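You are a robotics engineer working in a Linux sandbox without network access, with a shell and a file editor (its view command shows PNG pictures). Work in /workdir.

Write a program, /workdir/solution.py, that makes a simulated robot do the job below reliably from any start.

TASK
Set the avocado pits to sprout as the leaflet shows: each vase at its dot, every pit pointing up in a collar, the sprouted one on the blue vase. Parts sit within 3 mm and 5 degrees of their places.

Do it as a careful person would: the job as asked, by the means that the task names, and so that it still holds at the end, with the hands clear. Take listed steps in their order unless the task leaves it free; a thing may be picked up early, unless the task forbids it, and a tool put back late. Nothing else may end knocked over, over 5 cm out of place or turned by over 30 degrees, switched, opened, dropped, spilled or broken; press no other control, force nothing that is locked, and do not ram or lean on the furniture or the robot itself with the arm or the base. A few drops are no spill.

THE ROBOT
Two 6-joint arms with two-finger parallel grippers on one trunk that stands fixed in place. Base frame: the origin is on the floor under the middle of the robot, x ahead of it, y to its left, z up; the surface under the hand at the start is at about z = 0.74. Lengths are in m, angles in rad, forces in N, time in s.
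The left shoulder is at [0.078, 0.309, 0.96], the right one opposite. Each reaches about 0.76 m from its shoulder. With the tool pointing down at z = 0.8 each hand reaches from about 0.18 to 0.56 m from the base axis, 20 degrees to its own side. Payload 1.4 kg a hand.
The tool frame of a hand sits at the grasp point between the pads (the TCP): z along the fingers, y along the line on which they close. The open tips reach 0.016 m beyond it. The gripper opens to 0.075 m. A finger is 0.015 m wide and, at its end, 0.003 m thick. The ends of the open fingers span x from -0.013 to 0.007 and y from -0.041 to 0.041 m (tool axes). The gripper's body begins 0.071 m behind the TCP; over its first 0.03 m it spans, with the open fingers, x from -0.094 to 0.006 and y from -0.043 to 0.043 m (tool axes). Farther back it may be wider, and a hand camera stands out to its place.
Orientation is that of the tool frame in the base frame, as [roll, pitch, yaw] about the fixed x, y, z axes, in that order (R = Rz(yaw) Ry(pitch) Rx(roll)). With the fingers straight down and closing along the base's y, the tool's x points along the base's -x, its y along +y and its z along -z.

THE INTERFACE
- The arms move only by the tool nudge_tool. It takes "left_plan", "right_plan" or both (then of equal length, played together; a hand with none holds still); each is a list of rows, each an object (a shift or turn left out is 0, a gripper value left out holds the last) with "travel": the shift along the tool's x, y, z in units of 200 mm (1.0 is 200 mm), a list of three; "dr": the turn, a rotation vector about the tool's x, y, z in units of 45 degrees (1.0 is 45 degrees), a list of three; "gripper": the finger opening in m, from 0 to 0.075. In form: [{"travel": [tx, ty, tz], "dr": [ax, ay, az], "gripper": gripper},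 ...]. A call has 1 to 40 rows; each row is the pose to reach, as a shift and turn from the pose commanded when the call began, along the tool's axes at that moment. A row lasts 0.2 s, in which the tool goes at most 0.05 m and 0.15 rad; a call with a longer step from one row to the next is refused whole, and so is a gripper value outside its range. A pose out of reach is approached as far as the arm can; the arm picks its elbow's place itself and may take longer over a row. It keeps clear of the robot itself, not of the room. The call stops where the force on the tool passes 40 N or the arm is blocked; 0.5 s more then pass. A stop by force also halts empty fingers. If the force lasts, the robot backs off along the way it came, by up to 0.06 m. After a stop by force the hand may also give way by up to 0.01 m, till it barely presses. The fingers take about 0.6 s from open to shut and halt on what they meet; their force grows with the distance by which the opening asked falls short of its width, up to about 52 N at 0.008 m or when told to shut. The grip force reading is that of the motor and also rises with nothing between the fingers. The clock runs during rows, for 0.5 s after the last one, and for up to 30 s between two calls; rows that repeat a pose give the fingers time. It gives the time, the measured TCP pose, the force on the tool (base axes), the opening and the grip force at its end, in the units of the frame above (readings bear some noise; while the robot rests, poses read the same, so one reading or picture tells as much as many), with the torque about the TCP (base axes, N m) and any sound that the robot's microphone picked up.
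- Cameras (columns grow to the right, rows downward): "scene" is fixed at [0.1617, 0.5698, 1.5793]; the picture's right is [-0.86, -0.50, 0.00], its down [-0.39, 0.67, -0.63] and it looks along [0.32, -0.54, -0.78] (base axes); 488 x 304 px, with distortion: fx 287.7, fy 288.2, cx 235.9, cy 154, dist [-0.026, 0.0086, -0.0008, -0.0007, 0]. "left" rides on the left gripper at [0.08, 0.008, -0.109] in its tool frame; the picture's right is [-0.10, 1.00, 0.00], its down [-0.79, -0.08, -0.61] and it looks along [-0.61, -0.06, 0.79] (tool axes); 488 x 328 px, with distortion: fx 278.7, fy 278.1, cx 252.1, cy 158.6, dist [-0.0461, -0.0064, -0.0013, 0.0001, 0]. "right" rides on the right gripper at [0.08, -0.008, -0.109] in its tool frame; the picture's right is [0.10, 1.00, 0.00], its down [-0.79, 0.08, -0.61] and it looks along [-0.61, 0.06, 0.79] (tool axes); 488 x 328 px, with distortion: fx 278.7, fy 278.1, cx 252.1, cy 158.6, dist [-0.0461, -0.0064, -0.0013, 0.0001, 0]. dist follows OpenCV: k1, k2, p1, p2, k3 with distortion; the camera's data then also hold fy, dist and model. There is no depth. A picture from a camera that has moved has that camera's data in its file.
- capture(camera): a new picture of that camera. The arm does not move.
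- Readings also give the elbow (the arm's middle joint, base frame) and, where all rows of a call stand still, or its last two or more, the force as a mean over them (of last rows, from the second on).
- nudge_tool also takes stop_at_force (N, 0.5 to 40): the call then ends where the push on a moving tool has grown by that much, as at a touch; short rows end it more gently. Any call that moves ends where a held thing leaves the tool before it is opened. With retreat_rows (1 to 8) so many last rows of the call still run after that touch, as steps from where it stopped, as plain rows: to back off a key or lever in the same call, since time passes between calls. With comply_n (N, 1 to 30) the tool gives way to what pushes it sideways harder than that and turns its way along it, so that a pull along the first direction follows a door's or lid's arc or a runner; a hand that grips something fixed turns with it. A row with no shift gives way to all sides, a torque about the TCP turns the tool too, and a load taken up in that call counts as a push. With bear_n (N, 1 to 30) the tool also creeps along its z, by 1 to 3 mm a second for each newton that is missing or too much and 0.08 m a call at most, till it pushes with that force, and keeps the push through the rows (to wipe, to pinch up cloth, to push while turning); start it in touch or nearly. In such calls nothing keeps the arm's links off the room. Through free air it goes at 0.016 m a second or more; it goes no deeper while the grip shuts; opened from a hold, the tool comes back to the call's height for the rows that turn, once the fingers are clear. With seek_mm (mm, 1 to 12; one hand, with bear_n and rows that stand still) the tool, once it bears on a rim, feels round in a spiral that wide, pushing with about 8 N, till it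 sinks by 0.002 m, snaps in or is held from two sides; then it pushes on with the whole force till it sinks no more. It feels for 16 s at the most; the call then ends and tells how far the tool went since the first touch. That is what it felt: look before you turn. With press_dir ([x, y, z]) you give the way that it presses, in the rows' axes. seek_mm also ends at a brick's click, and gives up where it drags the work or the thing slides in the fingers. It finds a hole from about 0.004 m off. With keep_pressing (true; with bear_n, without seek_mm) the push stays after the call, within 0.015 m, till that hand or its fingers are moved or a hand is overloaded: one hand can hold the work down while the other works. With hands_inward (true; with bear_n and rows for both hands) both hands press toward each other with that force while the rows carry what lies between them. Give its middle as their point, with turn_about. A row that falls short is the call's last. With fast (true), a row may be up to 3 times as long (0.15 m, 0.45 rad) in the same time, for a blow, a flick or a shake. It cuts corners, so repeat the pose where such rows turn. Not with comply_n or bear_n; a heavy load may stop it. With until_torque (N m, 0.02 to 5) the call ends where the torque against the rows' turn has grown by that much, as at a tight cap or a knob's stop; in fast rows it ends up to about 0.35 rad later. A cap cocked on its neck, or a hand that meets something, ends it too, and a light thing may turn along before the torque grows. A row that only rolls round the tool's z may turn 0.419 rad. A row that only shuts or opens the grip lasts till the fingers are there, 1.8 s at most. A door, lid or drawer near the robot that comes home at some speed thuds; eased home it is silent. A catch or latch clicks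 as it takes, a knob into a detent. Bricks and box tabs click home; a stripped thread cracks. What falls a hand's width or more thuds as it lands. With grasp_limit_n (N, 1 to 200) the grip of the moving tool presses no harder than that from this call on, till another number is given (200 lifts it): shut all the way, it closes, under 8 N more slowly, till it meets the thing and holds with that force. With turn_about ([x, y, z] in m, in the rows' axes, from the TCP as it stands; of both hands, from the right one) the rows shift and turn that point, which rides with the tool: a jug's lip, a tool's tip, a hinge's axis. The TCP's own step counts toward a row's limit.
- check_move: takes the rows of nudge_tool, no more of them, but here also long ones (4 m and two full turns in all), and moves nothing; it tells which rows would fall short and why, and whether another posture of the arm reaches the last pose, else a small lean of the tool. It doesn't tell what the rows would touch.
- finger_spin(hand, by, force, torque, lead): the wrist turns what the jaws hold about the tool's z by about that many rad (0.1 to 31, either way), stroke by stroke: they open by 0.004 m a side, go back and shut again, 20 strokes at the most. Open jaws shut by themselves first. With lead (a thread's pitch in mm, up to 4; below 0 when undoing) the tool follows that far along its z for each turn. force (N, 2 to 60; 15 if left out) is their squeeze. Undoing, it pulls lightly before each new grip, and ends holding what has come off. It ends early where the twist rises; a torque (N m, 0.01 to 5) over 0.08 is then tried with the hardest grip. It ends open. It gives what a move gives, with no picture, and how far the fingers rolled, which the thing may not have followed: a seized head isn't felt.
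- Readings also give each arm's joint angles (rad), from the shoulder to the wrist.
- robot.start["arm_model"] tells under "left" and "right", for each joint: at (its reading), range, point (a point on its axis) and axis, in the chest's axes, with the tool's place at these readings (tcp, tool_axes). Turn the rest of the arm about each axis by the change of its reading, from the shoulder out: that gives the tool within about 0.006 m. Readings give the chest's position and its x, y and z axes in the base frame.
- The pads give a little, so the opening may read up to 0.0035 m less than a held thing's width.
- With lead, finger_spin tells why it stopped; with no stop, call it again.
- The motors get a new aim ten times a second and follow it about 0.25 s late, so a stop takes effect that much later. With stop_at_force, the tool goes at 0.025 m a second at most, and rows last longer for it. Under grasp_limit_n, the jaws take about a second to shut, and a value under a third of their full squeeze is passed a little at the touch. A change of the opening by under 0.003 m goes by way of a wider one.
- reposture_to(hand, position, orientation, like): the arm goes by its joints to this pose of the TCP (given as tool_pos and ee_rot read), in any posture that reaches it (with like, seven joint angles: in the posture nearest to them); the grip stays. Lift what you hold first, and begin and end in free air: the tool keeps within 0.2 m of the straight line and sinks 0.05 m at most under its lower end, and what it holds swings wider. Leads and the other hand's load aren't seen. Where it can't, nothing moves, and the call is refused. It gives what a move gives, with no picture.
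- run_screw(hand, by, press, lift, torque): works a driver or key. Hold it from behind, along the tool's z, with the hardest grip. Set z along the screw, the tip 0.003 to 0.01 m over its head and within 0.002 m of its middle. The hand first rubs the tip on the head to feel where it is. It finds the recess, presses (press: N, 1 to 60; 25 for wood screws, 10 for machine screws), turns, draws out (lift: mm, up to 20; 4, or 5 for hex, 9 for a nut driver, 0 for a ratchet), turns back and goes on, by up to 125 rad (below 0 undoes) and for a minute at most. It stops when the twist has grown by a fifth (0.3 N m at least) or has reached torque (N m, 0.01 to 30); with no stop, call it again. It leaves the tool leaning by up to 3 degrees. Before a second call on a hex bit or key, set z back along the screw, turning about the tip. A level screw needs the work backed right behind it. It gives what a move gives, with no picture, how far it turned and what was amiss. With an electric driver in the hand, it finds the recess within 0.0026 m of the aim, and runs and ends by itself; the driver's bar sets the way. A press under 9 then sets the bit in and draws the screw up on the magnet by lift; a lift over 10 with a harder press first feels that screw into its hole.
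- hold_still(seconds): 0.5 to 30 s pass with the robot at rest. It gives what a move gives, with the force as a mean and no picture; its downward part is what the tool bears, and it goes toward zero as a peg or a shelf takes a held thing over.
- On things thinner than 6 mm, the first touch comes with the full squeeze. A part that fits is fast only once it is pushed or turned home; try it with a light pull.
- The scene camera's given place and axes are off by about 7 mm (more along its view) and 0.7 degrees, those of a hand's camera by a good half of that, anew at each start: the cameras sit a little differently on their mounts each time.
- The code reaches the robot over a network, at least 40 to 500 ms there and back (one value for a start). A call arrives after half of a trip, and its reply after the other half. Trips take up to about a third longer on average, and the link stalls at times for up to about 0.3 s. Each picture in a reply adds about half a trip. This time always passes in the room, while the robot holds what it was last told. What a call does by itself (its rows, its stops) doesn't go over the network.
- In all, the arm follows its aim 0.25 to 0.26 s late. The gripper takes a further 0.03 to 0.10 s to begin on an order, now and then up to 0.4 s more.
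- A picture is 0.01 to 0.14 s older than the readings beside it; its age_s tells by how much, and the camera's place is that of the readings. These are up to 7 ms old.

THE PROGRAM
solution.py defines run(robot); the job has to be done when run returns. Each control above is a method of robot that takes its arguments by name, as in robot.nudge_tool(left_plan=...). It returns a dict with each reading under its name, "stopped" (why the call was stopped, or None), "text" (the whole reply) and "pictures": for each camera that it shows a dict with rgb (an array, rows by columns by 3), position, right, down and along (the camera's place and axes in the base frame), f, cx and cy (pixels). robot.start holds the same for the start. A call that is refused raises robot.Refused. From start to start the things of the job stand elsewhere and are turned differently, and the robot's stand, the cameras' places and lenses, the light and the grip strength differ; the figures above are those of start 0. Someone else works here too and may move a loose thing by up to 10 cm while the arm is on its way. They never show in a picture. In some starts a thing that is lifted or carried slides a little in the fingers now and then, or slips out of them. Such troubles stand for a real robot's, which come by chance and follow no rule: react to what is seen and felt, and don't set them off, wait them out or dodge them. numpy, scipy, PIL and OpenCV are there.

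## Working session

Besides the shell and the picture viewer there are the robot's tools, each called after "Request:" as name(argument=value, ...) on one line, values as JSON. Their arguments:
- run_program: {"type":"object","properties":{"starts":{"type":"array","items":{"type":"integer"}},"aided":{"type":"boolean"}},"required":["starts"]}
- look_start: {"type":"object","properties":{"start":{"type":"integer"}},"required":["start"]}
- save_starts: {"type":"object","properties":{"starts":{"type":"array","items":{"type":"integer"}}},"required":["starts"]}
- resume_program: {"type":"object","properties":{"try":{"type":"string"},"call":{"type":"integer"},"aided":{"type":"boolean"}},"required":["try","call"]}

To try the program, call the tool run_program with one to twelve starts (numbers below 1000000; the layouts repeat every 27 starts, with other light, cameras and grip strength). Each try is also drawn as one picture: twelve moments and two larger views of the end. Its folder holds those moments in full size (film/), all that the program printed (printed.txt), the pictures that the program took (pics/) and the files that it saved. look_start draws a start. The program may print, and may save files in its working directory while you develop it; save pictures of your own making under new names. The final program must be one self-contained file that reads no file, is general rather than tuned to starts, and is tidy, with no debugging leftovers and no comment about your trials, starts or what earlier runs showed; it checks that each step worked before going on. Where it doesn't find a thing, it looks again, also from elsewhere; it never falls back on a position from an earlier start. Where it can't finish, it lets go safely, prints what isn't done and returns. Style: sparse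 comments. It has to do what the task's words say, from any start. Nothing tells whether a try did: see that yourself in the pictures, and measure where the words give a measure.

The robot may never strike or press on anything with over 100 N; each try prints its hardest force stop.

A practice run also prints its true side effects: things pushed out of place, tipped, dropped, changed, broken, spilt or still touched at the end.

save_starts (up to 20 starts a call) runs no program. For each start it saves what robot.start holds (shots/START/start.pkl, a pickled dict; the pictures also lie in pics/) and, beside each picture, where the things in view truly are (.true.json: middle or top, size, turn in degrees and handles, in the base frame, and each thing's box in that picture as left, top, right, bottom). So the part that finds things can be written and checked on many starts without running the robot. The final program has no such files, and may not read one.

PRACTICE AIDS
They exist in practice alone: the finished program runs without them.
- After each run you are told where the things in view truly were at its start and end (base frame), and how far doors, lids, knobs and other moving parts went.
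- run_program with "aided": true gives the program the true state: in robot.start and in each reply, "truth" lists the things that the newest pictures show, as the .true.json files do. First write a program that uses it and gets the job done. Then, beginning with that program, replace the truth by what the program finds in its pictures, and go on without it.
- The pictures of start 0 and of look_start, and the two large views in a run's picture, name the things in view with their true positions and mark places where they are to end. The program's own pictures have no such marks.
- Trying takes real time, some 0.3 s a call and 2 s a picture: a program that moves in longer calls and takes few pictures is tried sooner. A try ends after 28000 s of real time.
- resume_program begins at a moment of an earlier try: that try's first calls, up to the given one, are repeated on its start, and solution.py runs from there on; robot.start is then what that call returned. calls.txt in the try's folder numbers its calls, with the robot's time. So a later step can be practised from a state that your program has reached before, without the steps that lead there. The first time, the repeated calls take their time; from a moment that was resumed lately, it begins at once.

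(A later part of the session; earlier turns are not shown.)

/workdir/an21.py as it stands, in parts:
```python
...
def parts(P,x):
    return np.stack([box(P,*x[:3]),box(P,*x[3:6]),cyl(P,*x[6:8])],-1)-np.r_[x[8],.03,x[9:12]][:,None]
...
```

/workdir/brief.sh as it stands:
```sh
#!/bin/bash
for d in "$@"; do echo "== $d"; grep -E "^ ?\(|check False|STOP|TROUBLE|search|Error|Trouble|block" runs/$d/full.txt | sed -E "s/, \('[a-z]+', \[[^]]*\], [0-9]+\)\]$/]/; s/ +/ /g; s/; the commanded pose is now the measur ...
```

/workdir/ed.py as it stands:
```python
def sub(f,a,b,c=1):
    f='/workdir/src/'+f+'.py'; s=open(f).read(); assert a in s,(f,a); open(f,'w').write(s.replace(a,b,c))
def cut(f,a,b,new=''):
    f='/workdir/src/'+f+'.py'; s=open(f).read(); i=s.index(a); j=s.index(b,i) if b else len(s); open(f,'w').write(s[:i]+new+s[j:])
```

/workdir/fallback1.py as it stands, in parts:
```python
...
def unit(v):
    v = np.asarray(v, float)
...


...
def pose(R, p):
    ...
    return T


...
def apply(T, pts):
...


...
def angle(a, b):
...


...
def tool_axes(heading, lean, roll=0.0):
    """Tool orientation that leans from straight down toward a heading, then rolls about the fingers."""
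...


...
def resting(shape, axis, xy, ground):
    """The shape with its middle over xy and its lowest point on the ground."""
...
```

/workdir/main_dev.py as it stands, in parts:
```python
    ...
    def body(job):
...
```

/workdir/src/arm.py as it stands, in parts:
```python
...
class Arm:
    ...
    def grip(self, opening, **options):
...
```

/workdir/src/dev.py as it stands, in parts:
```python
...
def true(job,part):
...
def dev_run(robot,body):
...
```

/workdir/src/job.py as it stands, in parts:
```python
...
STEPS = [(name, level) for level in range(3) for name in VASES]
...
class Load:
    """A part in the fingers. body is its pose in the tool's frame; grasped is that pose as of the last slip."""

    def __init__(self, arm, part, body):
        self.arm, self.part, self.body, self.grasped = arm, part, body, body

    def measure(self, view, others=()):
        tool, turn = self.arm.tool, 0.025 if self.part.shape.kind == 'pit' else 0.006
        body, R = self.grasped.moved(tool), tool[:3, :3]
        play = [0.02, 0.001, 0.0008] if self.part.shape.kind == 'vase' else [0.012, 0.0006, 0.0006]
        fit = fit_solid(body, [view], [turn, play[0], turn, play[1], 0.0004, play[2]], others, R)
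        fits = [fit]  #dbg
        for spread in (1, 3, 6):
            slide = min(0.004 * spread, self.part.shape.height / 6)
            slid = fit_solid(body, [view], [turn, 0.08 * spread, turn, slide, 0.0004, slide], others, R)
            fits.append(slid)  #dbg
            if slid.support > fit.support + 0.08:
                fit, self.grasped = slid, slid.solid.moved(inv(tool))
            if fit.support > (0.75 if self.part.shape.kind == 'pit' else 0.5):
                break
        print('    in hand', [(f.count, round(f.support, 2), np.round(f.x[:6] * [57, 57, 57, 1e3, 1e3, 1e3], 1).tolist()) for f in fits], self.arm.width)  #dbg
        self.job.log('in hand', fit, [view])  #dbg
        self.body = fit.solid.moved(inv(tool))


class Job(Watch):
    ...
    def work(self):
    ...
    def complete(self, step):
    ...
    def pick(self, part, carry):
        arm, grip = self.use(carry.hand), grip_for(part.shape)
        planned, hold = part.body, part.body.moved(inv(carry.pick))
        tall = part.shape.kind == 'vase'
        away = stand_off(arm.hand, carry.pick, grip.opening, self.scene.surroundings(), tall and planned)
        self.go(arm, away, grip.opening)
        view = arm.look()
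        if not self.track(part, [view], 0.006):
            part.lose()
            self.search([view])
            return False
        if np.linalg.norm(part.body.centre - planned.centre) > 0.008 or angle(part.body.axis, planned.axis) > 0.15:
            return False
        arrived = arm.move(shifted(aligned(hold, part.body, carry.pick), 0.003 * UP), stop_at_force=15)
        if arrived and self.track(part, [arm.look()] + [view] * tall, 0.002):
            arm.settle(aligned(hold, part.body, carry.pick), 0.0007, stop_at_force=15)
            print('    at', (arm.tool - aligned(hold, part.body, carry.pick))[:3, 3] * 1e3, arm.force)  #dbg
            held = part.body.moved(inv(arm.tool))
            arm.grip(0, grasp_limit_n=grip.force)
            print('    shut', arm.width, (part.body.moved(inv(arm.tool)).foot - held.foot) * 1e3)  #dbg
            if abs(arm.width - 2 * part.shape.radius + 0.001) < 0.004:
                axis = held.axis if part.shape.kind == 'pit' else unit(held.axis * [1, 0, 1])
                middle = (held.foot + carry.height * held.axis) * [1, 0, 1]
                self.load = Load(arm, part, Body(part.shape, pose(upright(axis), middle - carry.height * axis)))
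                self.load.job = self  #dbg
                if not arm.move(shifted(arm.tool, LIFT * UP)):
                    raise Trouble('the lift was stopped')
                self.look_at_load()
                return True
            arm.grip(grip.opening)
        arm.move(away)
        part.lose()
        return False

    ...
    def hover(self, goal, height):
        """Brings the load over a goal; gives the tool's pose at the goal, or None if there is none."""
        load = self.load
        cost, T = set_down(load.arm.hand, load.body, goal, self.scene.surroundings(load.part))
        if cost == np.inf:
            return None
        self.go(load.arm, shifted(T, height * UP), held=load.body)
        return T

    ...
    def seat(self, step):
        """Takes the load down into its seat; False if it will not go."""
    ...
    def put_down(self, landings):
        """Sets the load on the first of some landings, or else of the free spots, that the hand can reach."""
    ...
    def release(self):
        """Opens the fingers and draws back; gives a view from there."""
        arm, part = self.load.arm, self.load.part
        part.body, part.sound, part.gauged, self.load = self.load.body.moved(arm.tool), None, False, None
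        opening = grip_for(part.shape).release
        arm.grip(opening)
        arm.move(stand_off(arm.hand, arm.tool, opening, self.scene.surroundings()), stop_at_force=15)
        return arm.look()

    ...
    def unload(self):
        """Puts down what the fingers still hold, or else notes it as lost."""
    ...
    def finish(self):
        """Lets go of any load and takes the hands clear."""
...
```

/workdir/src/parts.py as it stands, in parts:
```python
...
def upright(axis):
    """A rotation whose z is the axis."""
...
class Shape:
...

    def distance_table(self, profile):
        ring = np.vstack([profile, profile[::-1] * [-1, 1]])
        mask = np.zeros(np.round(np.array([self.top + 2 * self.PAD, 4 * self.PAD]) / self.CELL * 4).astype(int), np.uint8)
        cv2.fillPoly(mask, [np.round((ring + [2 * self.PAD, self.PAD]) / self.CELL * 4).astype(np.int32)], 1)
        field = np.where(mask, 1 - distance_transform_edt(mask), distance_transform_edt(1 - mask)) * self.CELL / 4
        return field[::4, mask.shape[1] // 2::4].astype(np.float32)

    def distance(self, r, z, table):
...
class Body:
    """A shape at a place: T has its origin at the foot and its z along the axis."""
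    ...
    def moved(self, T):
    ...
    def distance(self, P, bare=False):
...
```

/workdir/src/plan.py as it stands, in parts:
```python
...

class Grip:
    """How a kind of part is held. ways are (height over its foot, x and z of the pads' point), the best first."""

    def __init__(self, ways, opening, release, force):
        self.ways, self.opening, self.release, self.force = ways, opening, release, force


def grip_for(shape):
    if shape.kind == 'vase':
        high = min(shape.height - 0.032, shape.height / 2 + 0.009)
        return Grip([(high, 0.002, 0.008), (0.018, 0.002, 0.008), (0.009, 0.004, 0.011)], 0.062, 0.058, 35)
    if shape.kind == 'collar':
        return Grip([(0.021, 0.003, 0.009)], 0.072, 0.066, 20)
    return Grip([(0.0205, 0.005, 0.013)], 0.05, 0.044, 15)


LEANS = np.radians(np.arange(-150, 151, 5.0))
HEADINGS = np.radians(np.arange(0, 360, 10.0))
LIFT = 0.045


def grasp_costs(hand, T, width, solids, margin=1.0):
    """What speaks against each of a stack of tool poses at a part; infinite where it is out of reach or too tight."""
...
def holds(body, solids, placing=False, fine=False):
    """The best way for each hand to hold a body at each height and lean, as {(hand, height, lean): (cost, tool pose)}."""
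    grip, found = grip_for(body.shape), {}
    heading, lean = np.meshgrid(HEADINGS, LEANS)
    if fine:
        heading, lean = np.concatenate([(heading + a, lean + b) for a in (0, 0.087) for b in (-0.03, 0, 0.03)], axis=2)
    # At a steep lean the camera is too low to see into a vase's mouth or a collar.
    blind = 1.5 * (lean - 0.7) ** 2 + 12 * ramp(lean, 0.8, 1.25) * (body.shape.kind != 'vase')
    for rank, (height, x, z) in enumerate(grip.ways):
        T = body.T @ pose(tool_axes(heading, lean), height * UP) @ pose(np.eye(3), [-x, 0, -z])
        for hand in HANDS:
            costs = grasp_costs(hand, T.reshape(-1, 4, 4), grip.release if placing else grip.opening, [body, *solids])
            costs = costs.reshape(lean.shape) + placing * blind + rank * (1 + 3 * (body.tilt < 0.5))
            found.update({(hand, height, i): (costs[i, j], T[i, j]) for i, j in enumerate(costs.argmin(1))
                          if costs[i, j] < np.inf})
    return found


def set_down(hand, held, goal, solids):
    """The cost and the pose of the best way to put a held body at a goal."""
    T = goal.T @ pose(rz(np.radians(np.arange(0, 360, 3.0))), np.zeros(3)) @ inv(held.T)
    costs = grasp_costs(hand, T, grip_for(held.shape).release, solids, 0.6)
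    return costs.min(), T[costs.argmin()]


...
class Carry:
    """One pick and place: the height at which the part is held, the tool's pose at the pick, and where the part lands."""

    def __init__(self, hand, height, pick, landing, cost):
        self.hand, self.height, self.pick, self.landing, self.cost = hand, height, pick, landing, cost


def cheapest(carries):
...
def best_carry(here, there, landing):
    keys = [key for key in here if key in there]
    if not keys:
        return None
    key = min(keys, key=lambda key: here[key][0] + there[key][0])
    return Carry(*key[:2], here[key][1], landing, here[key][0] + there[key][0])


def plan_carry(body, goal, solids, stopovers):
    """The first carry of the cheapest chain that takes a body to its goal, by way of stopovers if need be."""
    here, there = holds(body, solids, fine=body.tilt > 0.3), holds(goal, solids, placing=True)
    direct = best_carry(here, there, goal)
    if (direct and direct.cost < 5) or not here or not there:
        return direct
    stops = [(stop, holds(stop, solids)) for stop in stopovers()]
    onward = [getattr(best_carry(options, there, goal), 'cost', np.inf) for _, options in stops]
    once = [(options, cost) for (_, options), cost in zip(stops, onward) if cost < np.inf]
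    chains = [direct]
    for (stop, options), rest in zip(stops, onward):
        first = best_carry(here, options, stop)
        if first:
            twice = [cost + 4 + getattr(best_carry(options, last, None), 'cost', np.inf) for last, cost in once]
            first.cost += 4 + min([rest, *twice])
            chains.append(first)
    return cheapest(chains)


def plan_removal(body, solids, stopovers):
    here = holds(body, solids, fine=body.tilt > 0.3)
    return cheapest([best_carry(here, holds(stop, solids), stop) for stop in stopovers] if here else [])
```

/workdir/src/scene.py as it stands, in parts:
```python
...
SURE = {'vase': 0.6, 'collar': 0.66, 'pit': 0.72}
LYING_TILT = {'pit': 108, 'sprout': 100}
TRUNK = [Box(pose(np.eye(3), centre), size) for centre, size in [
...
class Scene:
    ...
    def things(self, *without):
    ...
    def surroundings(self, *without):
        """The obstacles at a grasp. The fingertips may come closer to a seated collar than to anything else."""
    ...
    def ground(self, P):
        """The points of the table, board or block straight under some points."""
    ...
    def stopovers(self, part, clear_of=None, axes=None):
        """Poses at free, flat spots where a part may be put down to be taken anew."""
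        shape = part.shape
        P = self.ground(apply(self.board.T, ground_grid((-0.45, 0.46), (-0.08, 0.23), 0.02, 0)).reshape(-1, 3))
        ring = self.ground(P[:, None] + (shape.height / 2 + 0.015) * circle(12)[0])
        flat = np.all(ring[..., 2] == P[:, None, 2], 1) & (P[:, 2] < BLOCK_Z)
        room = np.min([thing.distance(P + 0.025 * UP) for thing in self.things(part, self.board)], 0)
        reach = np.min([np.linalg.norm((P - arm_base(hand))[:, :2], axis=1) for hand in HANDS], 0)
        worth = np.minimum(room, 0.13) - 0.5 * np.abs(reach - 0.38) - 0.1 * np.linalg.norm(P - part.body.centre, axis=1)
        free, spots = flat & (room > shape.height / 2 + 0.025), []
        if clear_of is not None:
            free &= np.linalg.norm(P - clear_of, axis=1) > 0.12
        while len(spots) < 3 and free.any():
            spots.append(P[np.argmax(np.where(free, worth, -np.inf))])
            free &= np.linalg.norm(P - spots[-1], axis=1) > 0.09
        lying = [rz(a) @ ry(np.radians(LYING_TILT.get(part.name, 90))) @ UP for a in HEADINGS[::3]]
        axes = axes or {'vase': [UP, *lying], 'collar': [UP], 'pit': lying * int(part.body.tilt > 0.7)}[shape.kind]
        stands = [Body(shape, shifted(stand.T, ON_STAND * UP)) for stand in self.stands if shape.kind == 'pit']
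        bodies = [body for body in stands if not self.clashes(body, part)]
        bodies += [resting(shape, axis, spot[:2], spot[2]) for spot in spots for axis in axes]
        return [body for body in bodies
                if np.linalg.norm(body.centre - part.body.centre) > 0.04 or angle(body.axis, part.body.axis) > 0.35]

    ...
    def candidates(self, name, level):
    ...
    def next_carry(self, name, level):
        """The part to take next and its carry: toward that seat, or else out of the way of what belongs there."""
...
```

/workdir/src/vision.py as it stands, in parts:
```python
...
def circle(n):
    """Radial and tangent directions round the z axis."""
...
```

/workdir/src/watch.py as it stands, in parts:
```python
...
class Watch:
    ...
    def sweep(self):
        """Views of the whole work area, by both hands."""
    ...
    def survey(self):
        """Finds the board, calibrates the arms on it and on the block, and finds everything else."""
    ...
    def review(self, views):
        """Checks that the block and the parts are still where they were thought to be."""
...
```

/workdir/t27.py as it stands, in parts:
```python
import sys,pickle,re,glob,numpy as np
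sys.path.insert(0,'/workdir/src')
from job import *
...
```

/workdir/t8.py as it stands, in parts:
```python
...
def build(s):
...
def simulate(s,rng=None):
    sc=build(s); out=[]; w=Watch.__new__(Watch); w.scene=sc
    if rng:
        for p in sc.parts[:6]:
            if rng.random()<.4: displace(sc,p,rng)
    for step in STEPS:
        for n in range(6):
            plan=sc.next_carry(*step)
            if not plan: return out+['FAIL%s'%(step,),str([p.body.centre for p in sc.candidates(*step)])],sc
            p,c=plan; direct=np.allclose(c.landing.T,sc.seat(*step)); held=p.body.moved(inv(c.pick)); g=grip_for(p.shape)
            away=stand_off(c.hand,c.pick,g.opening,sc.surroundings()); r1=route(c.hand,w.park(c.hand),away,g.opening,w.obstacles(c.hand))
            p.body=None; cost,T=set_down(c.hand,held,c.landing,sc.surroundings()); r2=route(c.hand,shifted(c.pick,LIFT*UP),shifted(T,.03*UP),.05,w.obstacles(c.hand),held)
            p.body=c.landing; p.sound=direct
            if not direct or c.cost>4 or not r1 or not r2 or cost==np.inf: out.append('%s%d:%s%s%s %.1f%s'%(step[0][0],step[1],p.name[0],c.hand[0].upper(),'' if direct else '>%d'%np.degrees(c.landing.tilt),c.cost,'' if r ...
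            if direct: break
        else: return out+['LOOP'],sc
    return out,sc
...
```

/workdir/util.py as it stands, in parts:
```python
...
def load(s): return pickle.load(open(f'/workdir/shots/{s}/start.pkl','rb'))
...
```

View /workdir/runs/032_start25/film.png

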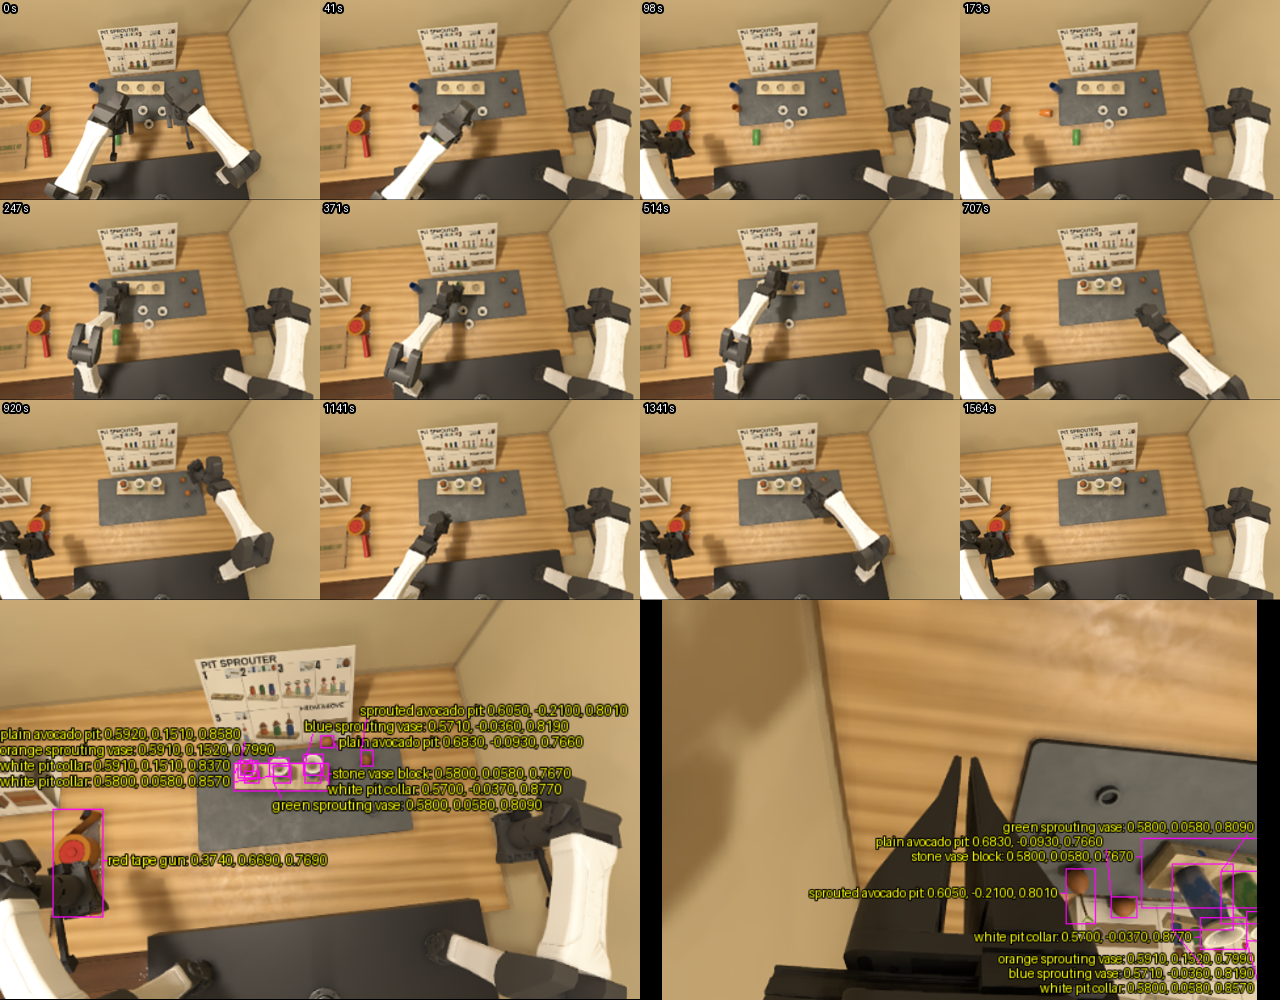

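```bash
cd /workdir; cat > e4.py <<'E'
from ed import *
cut('plan','class Grip:','LEANS =','''class Grip:
    """How a kind of part is held. ways are (height over its foot, x and z of the pads' point), the best first.

    The fingers open wider than the part by `before` to take it, and by `after` to let it go.
    """

    def __init__(self, ways, before, after, force):
        self.ways, self.before, self.after, self.force = ways, before, after, force


def grip_for(shape):
    if shape.kind == 'vase':
        high = min(shape.height - 0.032, shape.height / 2 + 0.009)
        return Grip([(high, 0.002, 0.008), (0.018, 0.002, 0.008), (0.009, 0.004, 0.011)], 0.015, 0.011, 35)
    if shape.kind == 'collar':
        return Grip([(0.021, 0.003, 0.009), (0.0045, 0.004, 0.011)], 0.0175, 0.0115, 20)
    return Grip([(0.0205, 0.005, 0.013)], 0.0145, 0.0085, 15)


''')
sub('plan',"""as {(hand, height, lean): (cost, tool pose)}.\"\"\"""","""as {(hand, height, width, lean): (cost, pose)}.\"\"\"""")
sub('plan',"""        for hand in HANDS:
            costs = grasp_costs(hand, T.reshape(-1, 4, 4), grip.release if placing else grip.opening, [body, *solids])
""","""        width = body.shape.width(height)
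        for hand in HANDS:
            costs = grasp_costs(hand, T.reshape(-1, 4, 4), width + (grip.after if placing else grip.before), [body, *solids])
""")
sub('plan',"found.update({(hand, height, i):","found.update({(hand, height, width, i):")
sub('plan',"def set_down(hand, held, goal, solids):","def set_down(hand, held, opening, goal, solids):")
sub('plan',"grasp_costs(hand, T, grip_for(held.shape).release, solids, 0.6)","grasp_costs(hand, T, opening, solids, 0.6)")
sub('plan','''    """One pick and place: the height at which the part is held, the tool's pose at the pick, and where the part lands."""

    def __init__(self, hand, height, pick, landing, cost):
        self.hand, self.height, self.pick, self.landing, self.cost = hand, height, pick, landing, cost
''','''    """One pick and place: the part's height and width where it is held, the tool's pose there, and where it lands."""

    def __init__(self, hand, height, width, pick, landing, cost):
        self.hand, self.height, self.width, self.pick, self.landing, self.cost = hand, height, width, pick, landing, cost
''')
sub('plan',"Carry(*key[:2], here","Carry(*key[:3], here")
cut('plan','def plan_carry(','def plan_removal','''def pinch(body, solids):
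    """The best way to take a lying pit with the fingers closing along any line, as a carry without a landing."""
    if body.shape.kind != 'pit' or body.tilt < 0.7:
        return None
    R = tool_axes(*np.meshgrid(HEADINGS, np.radians(np.arange(0, 71, 10.0)), 2 * HEADINGS[:18])).reshape(-1, 3, 3)
    widths = np.hypot(body.shape.height * (R[..., 1] @ body.axis), 2 * body.shape.radius * np.sin(angle(R[..., 1], body.axis)))
    T, options = pose(R, body.centre) @ pose(np.eye(3), [-0.004, 0, -0.012]), []
    for hand in HANDS:
        for opening in (0.05, 0.056):
            costs = 3 + grasp_costs(hand, T, opening, [body, *solids])
            options += [Carry(hand, body.shape.height / 2, widths[costs.argmin()], T[costs.argmin()], None, costs.min())]
    return cheapest(options)


def pinched(carry, body, landing, solids):
    """A pinch with its landing."""
    opening = carry.width + grip_for(body.shape).after
    cost = carry.cost + set_down(carry.hand, body.moved(inv(carry.pick)), opening, landing, solids)[0]
    return Carry(carry.hand, carry.height, carry.width, carry.pick, landing, cost)


def plan_carry(body, goal, solids, stopovers):
    """The first carry of the cheapest chain that takes a body to its goal, by way of stopovers if need be."""
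    here, there = holds(body, solids, fine=body.tilt > 0.3), holds(goal, solids, placing=True)
    direct = best_carry(here, there, goal)
    if (direct and direct.cost < 5) or not there:
        return direct
    loose = pinch(body, solids)
    stops = [(stop, holds(stop, solids)) for stop in (stopovers() if here or loose else [])]
    onward = [getattr(best_carry(options, there, goal), 'cost', np.inf) for _, options in stops]
    once = [(options, cost) for (_, options), cost in zip(stops, onward) if cost < np.inf]
    chains = [direct]
    for (stop, options), rest in zip(stops, onward):
        first = cheapest([best_carry(here, options, stop), loose and stop.tilt > 0.7 and pinched(loose, body, stop, solids)])
        if first:
            twice = [cost + 4 + getattr(best_carry(options, last, None), 'cost', np.inf) for last, cost in once]
            first.cost += 4 + min([rest, *twice])
            chains.append(first)
    return cheapest(chains)


''')
cut('plan','def plan_removal',None,'''def plan_removal(body, solids, stopovers):
    here, loose = holds(body, solids, fine=body.tilt > 0.3), pinch(body, solids)
    return cheapest([best_carry(here, holds(stop, solids), stop) for stop in stopovers if here] +
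                    [pinched(loose, body, stop, solids) for stop in stopovers if loose and stop.tilt > 0.7])
''')
sub('parts',"    def distance_table(self","    def width(self, z):\n        return 2 * float(np.interp(z, self.outside[:, 1], self.outside[:, 0]))\n\n    def distance_table(self")
sub('job','''    def __init__(self, arm, part, body):
        self.arm, self.part, self.body, self.grasped = arm, part, body, body
''','''    def __init__(self, arm, part, body, opening):
        self.arm, self.part, self.body, self.grasped, self.opening = arm, part, body, body, opening
''')
sub('job','''    """A part in the fingers. body is its pose in the tool's frame; grasped is that pose as of the last slip."""''','''    """A part in the fingers, which let it go at `opening`.

    body is its pose in the tool's frame; grasped is that pose as of the last slip.
    """''')
sub('job',"        tall = part.shape.kind == 'vase'\n","        tall, opening = part.shape.kind == 'vase', carry.width + grip.before\n")
sub('job',"carry.pick, grip.opening,","carry.pick, opening,")
sub('job',"away, grip.opening)","away, opening)")
sub('job',"arm.grip(grip.opening)","arm.grip(opening)")
sub('job',"abs(arm.width - 2 * part.shape.radius + 0.001)","abs(arm.width - carry.width + 0.001)")
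sub('job',"""                self.load = Load(arm, part, Body(part.shape, pose(upright(axis), middle - carry.height * axis)))
""","""                held = Body(part.shape, pose(upright(axis), middle - carry.height * axis))
                self.load = Load(arm, part, held, carry.width + grip.after)
""")
sub('job',"set_down(load.arm.hand, load.body, goal,","set_down(load.arm.hand, load.body, load.opening, goal,")
sub('job',"        arm, part = self.load.arm, self.load.part\n        part.body, part.sound","        arm, part, opening = self.load.arm, self.load.part, self.load.opening\n        part.body, part.sound")
sub('job',"        opening = grip_for(part.shape).release\n","")
sub('scene',"""        axes = axes or {'vase': [UP, *lying], 'collar': [UP], 'pit': lying * int(part.body.tilt > 0.7)}[shape.kind]
""","""        axes = axes or {'vase': [UP, *lying], 'collar': lying if part.body.tilt > 1.9 else [UP],
                        'pit': lying if part.body.tilt > 0.7 else []}[shape.kind]
""")
sub('scene',"LYING_TILT = {'pit': 108, 'sprout': 100}","# The tilts at which parts are laid down. A collar that is let go on its rim tips over toward its foot.\nLYING_TILT = {'pit': 108, 'sprout': 100, 'collar': 81}")
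E
python e4.py
sed -i 's/stand_off(c.hand,c.pick,g.opening,sc.surroundings())/stand_off(c.hand,c.pick,c.width+g.before,sc.surroundings())/; s/away,g.opening,/away,c.width+g.before,/; s/set_down(c.hand,held,c.landing/set_down(c.hand,held,c.width+g.after,c.landing/' t8.py
cat > t28.py <<'E'
from t8 import *
def fall(sc,p,rng,near,sd=.06):
    for _ in range(400):
        c=near+rng.normal(0,sd,3); c[0]=max(c[0],.24); g=sc.ground(c)
        if np.ptp(sc.ground(c+.012*circle(8)[0])[:,2])>0: continue
        tilt=100 if p.name=='sprout' else rng.choice([96,99,104,108]) if p.name=='pit' else rng.choice([0,50.5,180]) if p.name=='collar' else 90
        b=resting(p.shape,rz(rng.uniform(0,6.28))@ry(np.radians(tilt))@UP,c[:2],g[2]); P=apply(b.T,b.shape.skin)
        if min(t.distance(P).min() for t in sc.things(p)+TRUNK)>-.001 and c[0]<.72: p.body=b; return
def sim(s,rng,kinds):
    sc=build(s); out=[]; which=rng.choice(kinds)
    for k,step in enumerate(STEPS):
        p=[q for q in sc.candidates(*step) if not q.sound][0]
        if k<which: p.body=Body(p.shape,sc.seat(*step)); p.sound=True; continue
        [setattr(q,'body',None) for q in sc.candidates(*step) if q is not p and not q.sound]
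        u=rng.uniform(0,1); fall(sc,p,rng,p.body.centre*u+(1-u)*sc.seat(*step)[:3,3]); out.append('%s %s %d'%(p.name,p.body.centre.round(2),np.degrees(p.body.tilt)))
        for n in range(6):
            plan=sc.next_carry(*step)
            if not plan: return out+['FAIL']
            q,c=plan; direct=np.allclose(c.landing.T,sc.seat(*step)); out.append('%s%s%s>%d %.1f'%(q.name[0],c.hand[0].upper(),'*'*(q.shape.kind=='pit' and c.height>.021 or c.height<.005),np.degrees(c.landing.tilt),c.cost))
            if direct: return out
            q.body=c.landing; q.sound=None
            if q.body.tilt>1:
                ax=q.body.axis if q.name!='collar' else unit(q.body.axis*[1,1,0])*np.sin(.881)+UP*np.cos(.881)
                q.body=resting(q.shape,rz(rng.normal(0,.1))@ax,q.body.centre[:2]+rng.normal(0,.003,2),sc.ground(q.body.centre)[2])
        return out+['LOOP']
if __name__=='__main__':
  for i in range(int(sys.argv[1]),int(sys.argv[2])):
    t=time.time(); print(i,' | '.join(sim(i%27,np.random.default_rng(i),eval(sys.argv[3]))),'%.0fs'%(time.time()-t),flush=True)
E
export OMP_NUM_THREADS=1; (timeout 500 python t28.py 0 60 [6,7,8] > v/t28a.txt 2>&1 &) ; timeout 500 python t28.py 0 45 [3,4,5] > v/t28b.txt 2>&1; sleep 100; cat v/t28b.txt; grep -E "\*|FAIL|LOOP|Error" v/t28a.txt; wc -l v/t28a.txt
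```

```text
0 collar [0.55 0.04 0.77] 50 | cL>0 10.4 1s
1 collar [ 0.47 -0.04  0.77] 50 | cR>0 1.3 3s
2 collar [0.46 0.04 0.76] 0 | cL>0 0.1 0s
3 collar [0.41 0.02 0.76] 0 | cR>0 0.1 0s
4 collar [0.49 0.04 0.76] 0 | cR>0 0.1 0s
5 collar [ 0.45 -0.01  0.76] 180 | cR*>81 15.2 | cR>0 0.4 5s
6 collar [0.34 0.04 0.76] 50 | cR>0 0.3 1s
7 collar [0.34 0.12 0.76] 50 | cL>0 0.2 1s
8 collar [0.28 0.24 0.75] 0 | cL>0 0.7 0s
9 collar [0.43 0.02 0.76] 180 | cR*>81 12.0 | cL>0 0.3 5s
10 collar [0.55 0.03 0.76] 180 | cL*>81 15.0 | cL>0 2.3 4s
11 collar [0.44 0.02 0.76] 180 | cL*>81 14.5 | cL>0 0.3 5s
12 collar [0.46 0.12 0.76] 0 | cL>0 0.1 0s
13 collar [0.49 0.09 0.76] 180 | cL*>81 10.7 | cL>0 0.3 4s
14 collar [ 0.42 -0.28  0.76] 180 | cL*>81 15.2 | cL>0 1.7 4s
15 collar [0.43 0.14 0.76] 180 | cL*>81 10.9 | cL>0 0.4 5s
16 collar [0.43 0.05 0.77] 50 | cL>0 0.5 1s
17 collar [0.39 0.04 0.76] 0 | cR>0 0.1 0s
18 collar [0.44 0.05 0.77] 50 | cL>0 1.1 2s
19 collar [0.43 0.08 0.77] 50 | cL>0 0.3 1s
20 collar [0.49 0.05 0.76] 180 | cL*>81 12.4 | cL>0 0.6 5s
21 collar [0.33 0.21 0.75] 180 | cL*>81 16.7 | cL>0 0.5 5s
22 collar [0.5  0.11 0.77] 50 | cL>0 10.9 1s
23 collar [ 0.47 -0.06  0.76] 180 | cL*>81 15.1 | cL>0 0.5 5s
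24 collar [0.42 0.05 0.76] 0 | cL>0 0.1 0s
25 collar [ 0.46 -0.03  0.77] 50 | cR>0 0.7 2s
26 collar [ 0.55 -0.04  0.8 ] 0 | cR>0 2.9 0s
27 collar [ 0.63 -0.18  0.76] 180 | cR*>81 21.3 | cR>0 0.4 3s
28 collar [0.44 0.01 0.76] 180 | cL*>81 10.7 | cL>0 0.4 5s
29 collar [0.44 0.15 0.76] 0 | cL>0 0.1 0s
30 collar [0.48 0.06 0.76] 0 | cL>0 0.1 0s
31 collar [0.53 0.01 0.77] 50 | cL>0 1.4 1s
32 collar [0.49 0.01 0.76] 0 | cR>0 0.1 0s
33 collar [0.48 0.11 0.77] 50 | cL>0 4.4 | cR>0 0.1 2s
34 collar [ 0.32 -0.03  0.76] 50 | cR>0 0.1 1s
35 collar [0.45 0.03 0.76] 180 | cR*>81 11.8 | cL>0 0.2 5s
36 collar [ 0.61 -0.06  0.8 ] 0 | FAIL 1s
37 collar [0.43 0.04 0.76] 180 | cR*>81 11.7 | cL>0 0.3 4s
38 collar [0.55 0.25 0.8 ] 180 | cL*>81 10.8 | cL>0 0.3 4s
39 collar [0.48 0.07 0.77] 50 | cR>0 5.6 | cL>0 0.1 2s
40 collar [ 0.49 -0.01  0.77] 50 | cR>0 1.2 1s
41 collar [0.46 0.05 0.76] 180 | cL*>81 10.7 | cL>0 0.3 5s
42 collar [0.43 0.09 0.76] 180 | cL*>81 10.7 | cL>0 0.4 5s
43 collar [ 0.63 -0.05  0.76] 180 | cL*>81 24.1 | cL>0 0.4 5s
44 collar [ 0.54 -0.02  0.8 ] 0 | cL>0 17.4 | cR>0 0.1 1s
0 sprout [ 0.68 -0.07  0.81] 100 | FAIL 1s
    q,c=plan; direct=np.allclose(c.landing.T,sc.seat(*step)); out.append('%s%s%s>%d %.1f'%(q.name[0],c.hand[0].upper(),'*'*(q.shape.kind=='pit' and c.height>.021 or c.height<.005),np.degrees(c.landing.tilt),c.cost))
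TypeError: can't multiply sequence by non-int of type 'numpy.bool'
33 v/t28a.txt
```

```bash
cd /workdir; sed -i "s/'\*'\*(q.shape.kind=='pit' and c.height>.021 or c.height<.005)/'*'*int(q.shape.kind=='pit' and c.height>.021 or c.height<.005)/" t28.py; export OMP_NUM_THREADS=1; (timeout 520 python t28.py 0 90 [6,7,8] > v/t28a.txt 2>&1 &) ; timeout 520 python t28.py 0 60 [0,1,2] > v/t28b.txt 2>&1; sleep 20; grep -E "\*|FAIL|LOOP|Error" v/t28a.txt v/t28b.txt; wc -l v/t28[ab].txt
```

```text
v/t28a.txt:0 sprout [ 0.68 -0.07  0.81] 100 | FAIL 0s
v/t28a.txt:25 pit [0.55 0.03 0.8 ] 104 | pL*>108 24.7 | pL>0 13.8 5s
v/t28a.txt:27 pit [ 0.69 -0.24  0.77] 104 | pR*>108 30.0 | pR>0 14.0 3s
v/t28a.txt:31 pit [0.55 0.13 0.77] 96 | pL*>108 20.5 | pL>0 11.7 | pL>0 0.9 5s
v/t28a.txt:35 pit [ 0.63 -0.    0.77] 98 | pR*>108 28.8 | pR>108 18.7 | pL>0 12.4 6s
v/t28a.txt:43 pit [ 0.54 -0.05  0.8 ] 98 | FAIL 3s
v/t28a.txt:45 sprout [ 0.53 -0.08  0.81] 99 | sR*>99 14.0 | sR>0 6.5 5s
v/t28a.txt:46 pit [0.58 0.05 0.8 ] 99 | pR*>108 17.0 | pL>0 7.4 6s
v/t28a.txt:48 pit [ 0.59 -0.01  0.77] 108 | pR*>107 24.1 | pL>0 9.4 5s
v/t28a.txt:54 pit [ 0.59 -0.07  0.77] 107 | pR*>107 21.0 | pR>0 13.9 3s
v/t28a.txt:56 pit [0.64 0.16 0.77] 104 | pL*>108 24.1 | pL>0 9.0 4s
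v/t28a.txt:57 pit [0.66 0.07 0.77] 104 | FAIL 1s
  63 v/t28a.txt
  60 v/t28b.txt
 123 total
```

```bash
cd /workdir; cat > solution.py <<'E'
import sys
sys.path.insert(0,'/workdir/src')
from dev import *
def lay(job,part,tilt,spots,lift=0.0,headings=HEADINGS[::2]):
    sc=job.scene; S=sc.surroundings(part); here=holds(part.body,S,fine=True)
    stops=[resting(part.shape,rz(a)@ry(np.radians(tilt))@UP,p[:2],p[2]+lift) for p in spots for a in headings]
    c=cheapest([best_carry(here,holds(s,S),s) for s in stops]); print('SABOTAGE',part.name,c and c.cost)
    try:
        if c and job.pick(part,c): job.put_down([c.landing])
    except Trouble as t: print('TROUBLE',t); job.unload(); job.review(job.sweep())
    print('SABOTAGED',part.body and (part.body.centre,np.degrees(part.body.tilt)),job.true(part))
def run(robot):
    def body(job):
        job.survey(); sc=job.scene; job.survey=lambda:0
        for k in (3,4):
            p=sc.parts[k]; lay(job,p,115,[s.foot for s in sc.stopovers(p)],0.015)
        for s in STEPS[:6]: job.complete(s)
        import plan
        p=sc.parts[6]; lay(job,p,100,[sc.ground(apply(sc.block.T,[0.03,0.10,0]))],0.012,[np.pi/2+.3,-np.pi/2+.3,np.pi/2-.3,-np.pi/2-.3])
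        c=plan.pinch(p.body,sc.surroundings(p))
        R=tool_axes(*np.meshgrid(HEADINGS,np.radians([30,40]),[0.])).reshape(-1,3,3)
        c=cheapest([plan.pinched(c,p.body,s,sc.surroundings(p)) for s in sc.stopovers(p) if s.tilt>.7]); print('PINCH',c.cost,c.width)
        if job.pick(p,c): job.put_down([c.landing])
        print('PINCHED',job.true(p))
        try: job.work()
        finally: job.finish()
    dev_run(robot,body)
E
```

```text
(no output)
```

Request:
run_program(starts=[1,9], aided=true)

```text
start 1: the program ran to its end; ended at 988 s after 519 calls; force stops 0; side effects: none; picture: runs/033_start1/film.png
truly, at the start (base frame, m): stone vase block middle [0.539, 0.061, 0.767], turned -91.0 degrees; orange sprouting vase middle [0.549, 0.345, 0.787], turned -116.0 degrees; white pit collar middle [0.383, 0.157, 0.765], turned -3.0 degrees; plain avocado pit middle [0.426, -0.148, 0.781], turned -91.0 degrees; green sprouting vase middle [0.378, 0.271, 0.797], turned -34.0 degrees; white pit collar middle [0.446, 0.038, 0.765], turned -120.0 degrees; plain avocado pit middle [0.505, -0.214, 0.781], turned -91.0 degrees; blue sprouting vase middle [0.636, 0.34, 0.807], turned 8.0 degrees; white pit collar middle [0.34, -0.048, 0.754], turned 128.0 degrees; sprouted avocado pit middle [0.587, -0.15, 0.801], turned -91.0 degrees; short slate board middle [0.509, 0.061, 0.751], turned -91.0 degrees
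truly, at the end (base frame, m): stone vase block middle [0.539, 0.061, 0.767], turned -91.0 degrees; orange sprouting vase middle [0.54, 0.156, 0.799], turned -137.0 degrees; white pit collar middle [0.539, 0.059, 0.857], turned -16.0 degrees; plain avocado pit middle [0.539, 0.059, 0.878], turned 142.0 degrees; green sprouting vase middle [0.539, 0.06, 0.809], turned -63.0 degrees; white pit collar middle [0.541, 0.157, 0.837], turned -107.0 degrees; plain avocado pit middle [0.541, 0.157, 0.858], turned -59.0 degrees; blue sprouting vase middle [0.538, -0.034, 0.819], turned -16.0 degrees; white pit collar middle [0.537, -0.034, 0.877], turned 133.0 degrees; sprouted avocado pit middle [0.538, -0.034, 0.919], turned -82.0 degrees
cpu 53 pics 148 done 111111111 trouble 2 [181]  check True [-1.63  1.36 57.26] [ 0.23 -1.96  0.27] [(

start 9: the program ran to its end; ended at 1664 s after 819 calls; force stops 0; side effects: none; picture: runs/033_start9/film.png
truly, at the start (base frame, m): stone vase block middle [0.566, -0.029, 0.767], turned -66.0 degrees; orange sprouting vase middle [0.491, 0.271, 0.787], turned -122.0 degrees; white pit collar middle [0.334, 0.027, 0.753], turned 126.0 degrees; plain avocado pit middle [0.428, -0.208, 0.781], turned -92.0 degrees; green sprouting vase middle [0.405, 0.216, 0.797], turned 99.0 degrees; white pit collar middle [0.424, 0.003, 0.765], turned -92.0 degrees; plain avocado pit middle [0.506, -0.275, 0.781], turned -92.0 degrees; blue sprouting vase middle [0.626, 0.232, 0.807], turned 142.0 degrees; white pit collar middle [0.369, -0.118, 0.765], turned 27.0 degrees; sprouted avocado pit middle [0.589, -0.212, 0.801], turned -92.0 degrees; short slate board middle [0.514, 0.0, 0.751], turned -92.0 degrees
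truly, at the end (base frame, m): stone vase block middle [0.566, -0.029, 0.767], turned -66.0 degrees; orange sprouting vase middle [0.527, 0.058, 0.799], turned -158.0 degrees; white pit collar middle [0.606, -0.115, 0.877], turned 116.0 degrees; plain avocado pit middle [0.567, -0.029, 0.878], turned -63.0 degrees; green sprouting vase middle [0.566, -0.03, 0.809], turned 66.0 degrees; white pit collar middle [0.567, -0.029, 0.857], turned -135.0 degrees; plain avocado pit middle [0.528, 0.058, 0.858], turned -60.0 degrees; blue sprouting vase middle [0.605, -0.116, 0.819], turned 107.0 degrees; white pit collar middle [0.528, 0.058, 0.837], turned 48.0 degrees; sprouted avocado pit middle [0.606, -0.115, 0.919], turned -78.0 degrees
cpu 92 pics 236 done 111111111 trouble 1 [233]    track sprout [(83, 0.71, 0.63, 0.6)] [0.91 0.34 1.2
```

```bash
cd /workdir; export OMP_NUM_THREADS=1; R=$(ls runs | grep ^033); sed -i 's/|block"/|block|SABO|PINCH"/' brief.sh; ./brief.sh $R; python judge.py $R
```

```text
== 033_start1
SABOTAGE collar None
SABOTAGED (array([0.39, 0.15, 0.77]), np.float64(0.0)) [(white, [0.383, 0.157, 0.765], 0)]
SABOTAGE collar None
SABOTAGED (array([ 0.34, -0.05, 0.75]), np.float64(0.0)) [(white, [0.34, -0.048, 0.754], 4)]
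 (orange, 0) orange left 0.3 h 0.038 lean 40 t 80
 (green, 0) green right 0.3 h 0.054 lean 50 t 137
 (blue, 0) blue left 0.4 h 0.064 lean 55 t 196
 (orange, 1) collar left 0.1 h 0.021 lean 40 t 254
 (green, 1) collar right 0.1 h 0.021 lean 40 t 298
 (blue, 1) collar right 1.4 h 0.021 lean 30 t 343
SABOTAGE pit 2.2335408195684
 STOP row 7 (left hand): the held thing left the tool [-1. 1.9 0.3] 0.0171 
TROUBLE the lift was stopped
[81]SABOTAGED (array([ 0.5 , -0.14, 0.77]), np.float64(103.01160419875022)) [(plain, [0.5, -0.137, 0.768], 104)]
PINCH 3.0258786043645793 0.04339096440013035
[86]PINCHED [(plain, [0.304, -0.013, 0.756], 104)]
 (orange, 2) pit right 3.2 h 0.021 lean 50 t 529
 (green, 2) pit right 13.9 h 0.021 lean 23 t 606
[105] TROUBLE the seat is not where it was
 (green, 2) pit left 13.8 h 0.021 lean 22 t 724
[134] check False [-10.3 6.08 56.04] [ 3.5 -2.78 1.51] [(plain, [0.538, 0.061, 0.878], 14)]
 (green, 2) pit left 1.5 h 0.021 lean 47 t 788
[149] check False [-2.93 1.75 57.2 ] [ 1.57 -1.74 1.84] [(plain, [0.539, 0.06, 0.878], 3)]
 (green, 2) pit left 1.0 h 0.021 lean 38 t 847
 (blue, 2) sprout right 2.4 h 0.021 lean 45 t 889
== 033_start9
SABOTAGE collar None
SABOTAGED (array([ 0.37, -0.12, 0.77]), np.float64(0.0)) [(white, [0.369, -0.118, 0.765], 0)]
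SABOTAGE collar 11.042886076366463
[6]SABOTAGED (array([ 0.43, -0.41, 0.75]), np.float64(1.1859497306639746)) [(white, [0.427, -0.411, 0.753], 0)]
 (orange, 0) orange left 0.3 h 0.038 lean 35 t 160
 (green, 0) green right 0.3 h 0.054 lean 45 t 214
 (blue, 0) blue left 1.4 h 0.064 lean 55 t 278
 (orange, 1) collar left 0.1 h 0.021 lean 40 t 331
 (green, 1) collar right 0.1 h 0.021 lean 41 t 380
[51] search [collar] [ 0.43 -0.42 0.76]
 search [collar] [ 0.31 -0.41 0.76]
 (green, 1) collar right 0.1 h 0.021 lean 40 t 418
[54] search [collar] [ 0.43 -0.42 0.76]
 search [collar] [ 0.34 -0.35 0.76]
 (green, 1) collar right 0.1 h 0.021 lean 40 t 452
[57] search [collar] [ 0.43 -0.42 0.76]
 (green, 1) collar right 0.1 h 0.021 lean 40 t 478
[60] search [collar] [ 0.43 -0.42 0.76]
 (green, 1) collar right 0.1 h 0.021 lean 40 t 504
[63] search [collar] [ 0.43 -0.42 0.76]
 search [collar] [ 0.34 -0.35 0.76]
 (green, 1) collar right 0.1 h 0.021 lean 40 t 533
[66] search [collar] [ 0.43 -0.42 0.76]
 search [collar] [ 0.31 -0.41 0.76]
 (green, 1) collar right 0.1 h 0.021 lean 40 t 563
[69] search [collar] [ 0.43 -0.42 0.76]
 (green, 1) collar right 0.1 h 0.021 lean 40 t 592
[72] search [collar] [ 0.43 -0.42 0.76]
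 search [collar] [ 0.34 -0.35 0.76]
 (green, 1) collar right 0.1 h 0.021 lean 40 t 626
[75] search [collar] [ 0.43 -0.42 0.76]
 search [collar] [ 0.34 -0.35 0.76]
 (green, 1) collar right 0.1 h 0.021 lean 40 t 656
[78] search [collar] [ 0.43 -0.42 0.76]
 (green, 1) collar right 0.1 h 0.021 lean 40 t 683
[81] search [collar] [ 0.43 -0.42 0.76]
 search [collar] [ 0.31 -0.38 0.76]
 (green, 1) collar right 0.1 h 0.021 lean 40 t 713
[84] search [collar] [ 0.43 -0.42 0.76]
 (green, 1) collar right 0.1 h 0.021 lean 40 t 740
 (blue, 1) collar right 0.4 h 0.021 lean 35 t 799
SABOTAGE pit 2.4001866949983266
[113]SABOTAGED (array([ 0.46, -0.04, 0.77]), np.float64(88.79898799916329)) [(plain, [0.455, -0.04, 0.769], 89)]
PINCH 3.002701728626098 0.037996530475699467
[118]PINCHED [(plain, [0.312, -0.026, 0.756], 117)]
 (orange, 2) pit right 1.0 h 0.021 lean 40 t 1006
[130] check False [ 2.18 2.08 57.22] [ 0.35 -0.88 -2.47] [(plain, [0.528, 0.058, 0.858], 3)]
 (orange, 2) pit right 3.0 h 0.021 lean 37 t 1081
 (green, 2) pit left 18.2 h 0.021 lean 10 stopover t 1131
 (green, 2) pit left 15.7 h 0.021 lean 35 t 1205
[156] TROUBLE the seat is not where it was
 (green, 2) pit left 18.2 h 0.021 lean 15 stopover t 1341
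 (green, 2) pit left 15.8 h 0.021 lean 35 t 1399
 (blue, 2) sprout right 2.5 h 0.021 lean 45 t 1474
[204] check False [ 3.64 -2.21 57.14] [ 2.44 2.42 -0.25] [(white, [0.606, -0.116, 0.877], 0)]
 (blue, 2) sprout right 4.0 h 0.021 lean 41 t 1540
[216] check False [-4.09 5.12 56.92] [ 3.4 0.8 -0.18] [(white, [0.606, -0.115, 0.877], 0)]
 (blue, 2) sprout right 4.2 h 0.021 lean 51 t 1592
033_start1 o: o1mm/0° w1mm/0° p1mm/1° | g: g1mm/0° w2mm/0° p2mm/2° | b: b1mm/0° w0mm/0° s1mm/1°
033_start9 o: o0mm/0° w1mm/0° p1mm/1° | g: g1mm/0° w1mm/0° p1mm/1° | b: b0mm/0° w2mm/0° s2mm/1°
```

```bash
cd /workdir; export OMP_NUM_THREADS=1; grep -n -B6 -A1 "seat is not" runs/033_start*/full.txt | cut -c1-230; grep -n -A9 "right cost 0.1 h 0.021 lean 40 direct t 418" runs/033_start9/full.txt | cut -c1-200; cat sheet.py; python sheet.py 033_start9 51 52 54 155 156 
```

```text
runs/033_start1/full.txt-236-[101]    track pit [(102, 0.75, 0.9, 103.2), (102, 0.76, 0.9, 103.3)] [0.14 0.34 0.03]
runs/033_start1/full.txt-237-[102]    at [ 0.33  0.42 -0.16] [-0.3 -0.1  0.6]
runs/033_start1/full.txt-238-    shut 0.033 [ 0.3  -0.08 -1.02]
runs/033_start1/full.txt-239-    in hand [(84, 0.87, [-0.0, -0.4, -0.7, -0.5, -0.6, -1.4]), (83, 0.92, [-0.1, -0.7, -1.0, -0.1, -0.7, -1.9])] 0.033
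runs/033_start1/full.txt-240-[103]    in hand [(84, 0.92, [0.1, -0.3, -1.2, -0.5, -0.6, -1.2]), (84, 0.93, [0.0, -0.5, -1.3, -0.4, -0.7, -1.5])] 0.033
runs/033_start1/full.txt-241-[104]    under 93 0.29 [-0.16 -1.75 -1.09] False
runs/033_start1/full.txt:242:[105]  TROUBLE the seat is not where it was
runs/033_start1/full.txt-243-    route 0.02 5
--
runs/033_start9/full.txt-405-[152]    track pit [(116, 0.97, 0.83, 116.9), (116, 0.96, 0.83, 116.5)] [-0.4  -1.67  0.69]
runs/033_start9/full.txt-406-[153]    at [-0.61  0.08 -0.33] [-0.4  0.1  0.9]
runs/033_start9/full.txt-407-    shut 0.0337 [-0.16  0.21  0.59]
runs/033_start9/full.txt-408-    in hand [(94, 0.93, [0.0, 0.1, -0.1, -0.8, -0.4, -0.0]), (93, 0.94, [0.0, 0.1, -0.1, -0.8, -0.4, 0.1])] 0.0337
runs/033_start9/full.txt-409-[154]    in hand [(93, 0.91, [0.1, 0.0, -0.2, -0.9, -0.4, 0.2]), (92, 0.93, [0.1, -0.7, -0.3, -1.1, -0.4, 0.6])] 0.0337
runs/033_start9/full.txt-410-[155]    under 95 0.19 [-0.84  1.39  1.05] False
runs/033_start9/full.txt:411:[156]  TROUBLE the seat is not where it was
runs/033_start9/full.txt-412-    in hand [(94, 0.95, [0.1, 0.0, -0.4, -0.7, -0.4, 0.0]), (94, 0.95, [0.1, -0.1, -0.4, -0.8, -0.4, 0.1])] 0.0337
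156: ('green', 1) collar right cost 0.1 h 0.021 lean 40 direct t 418
157-    track collar [(148, 0.65, 0.11, 0.6), (151, 0.58, 0.1, 0.1)] [-2.98 -0.14 -1.55]
158-[53]    track collar [(220, 0.48, 0.02, 0.4), (219, 0.49, 0.02, 0.2)] [ 2.05  1.62 -1.99]
159-[54]   search ['collar'] [ 0.43 -0.42  0.76]
160-   ? collar [ 0.44 -0.43  0.74] (0.66, 0.44, 0.66, 3, np.True_)
161-   search ['collar'] [ 0.34 -0.35  0.76]
162-   ? collar [ 0.45 -0.42  0.74] (0.48, 0.45, 0.48, 6, False)
163-   ? collar [ 0.2  -0.28  0.74] (0.05, 0.13, 0.03, 60, False)
164-   confirm collar [ 0.43 -0.41  0.75] 0.48 [(0.74, 0.31, 0.74, 1)]
165-[55]
import sys,glob,cv2,numpy as np
fs=[]
for a in sys.argv[1:]:
    if '_' in a: d=a
    else: fs.append(f'runs/{d}/fit{int(a):03d}.jpg')
ims=[cv2.imread(f) for f in fs]
c=2 if len(ims)<=4 else 3
k=.75 if c==2 else .6
ims=[cv2.resize(i,None,fx=k,fy=k,interpolation=cv2.INTER_AREA) for i in ims]
ims+=[ims[0]*0]*(-len(ims)%c)
cv2.imwrite('v/sheet.png',np.vstack([np.hstack(ims[i:i+c]) for i in range(0,len(ims),c)]))
```

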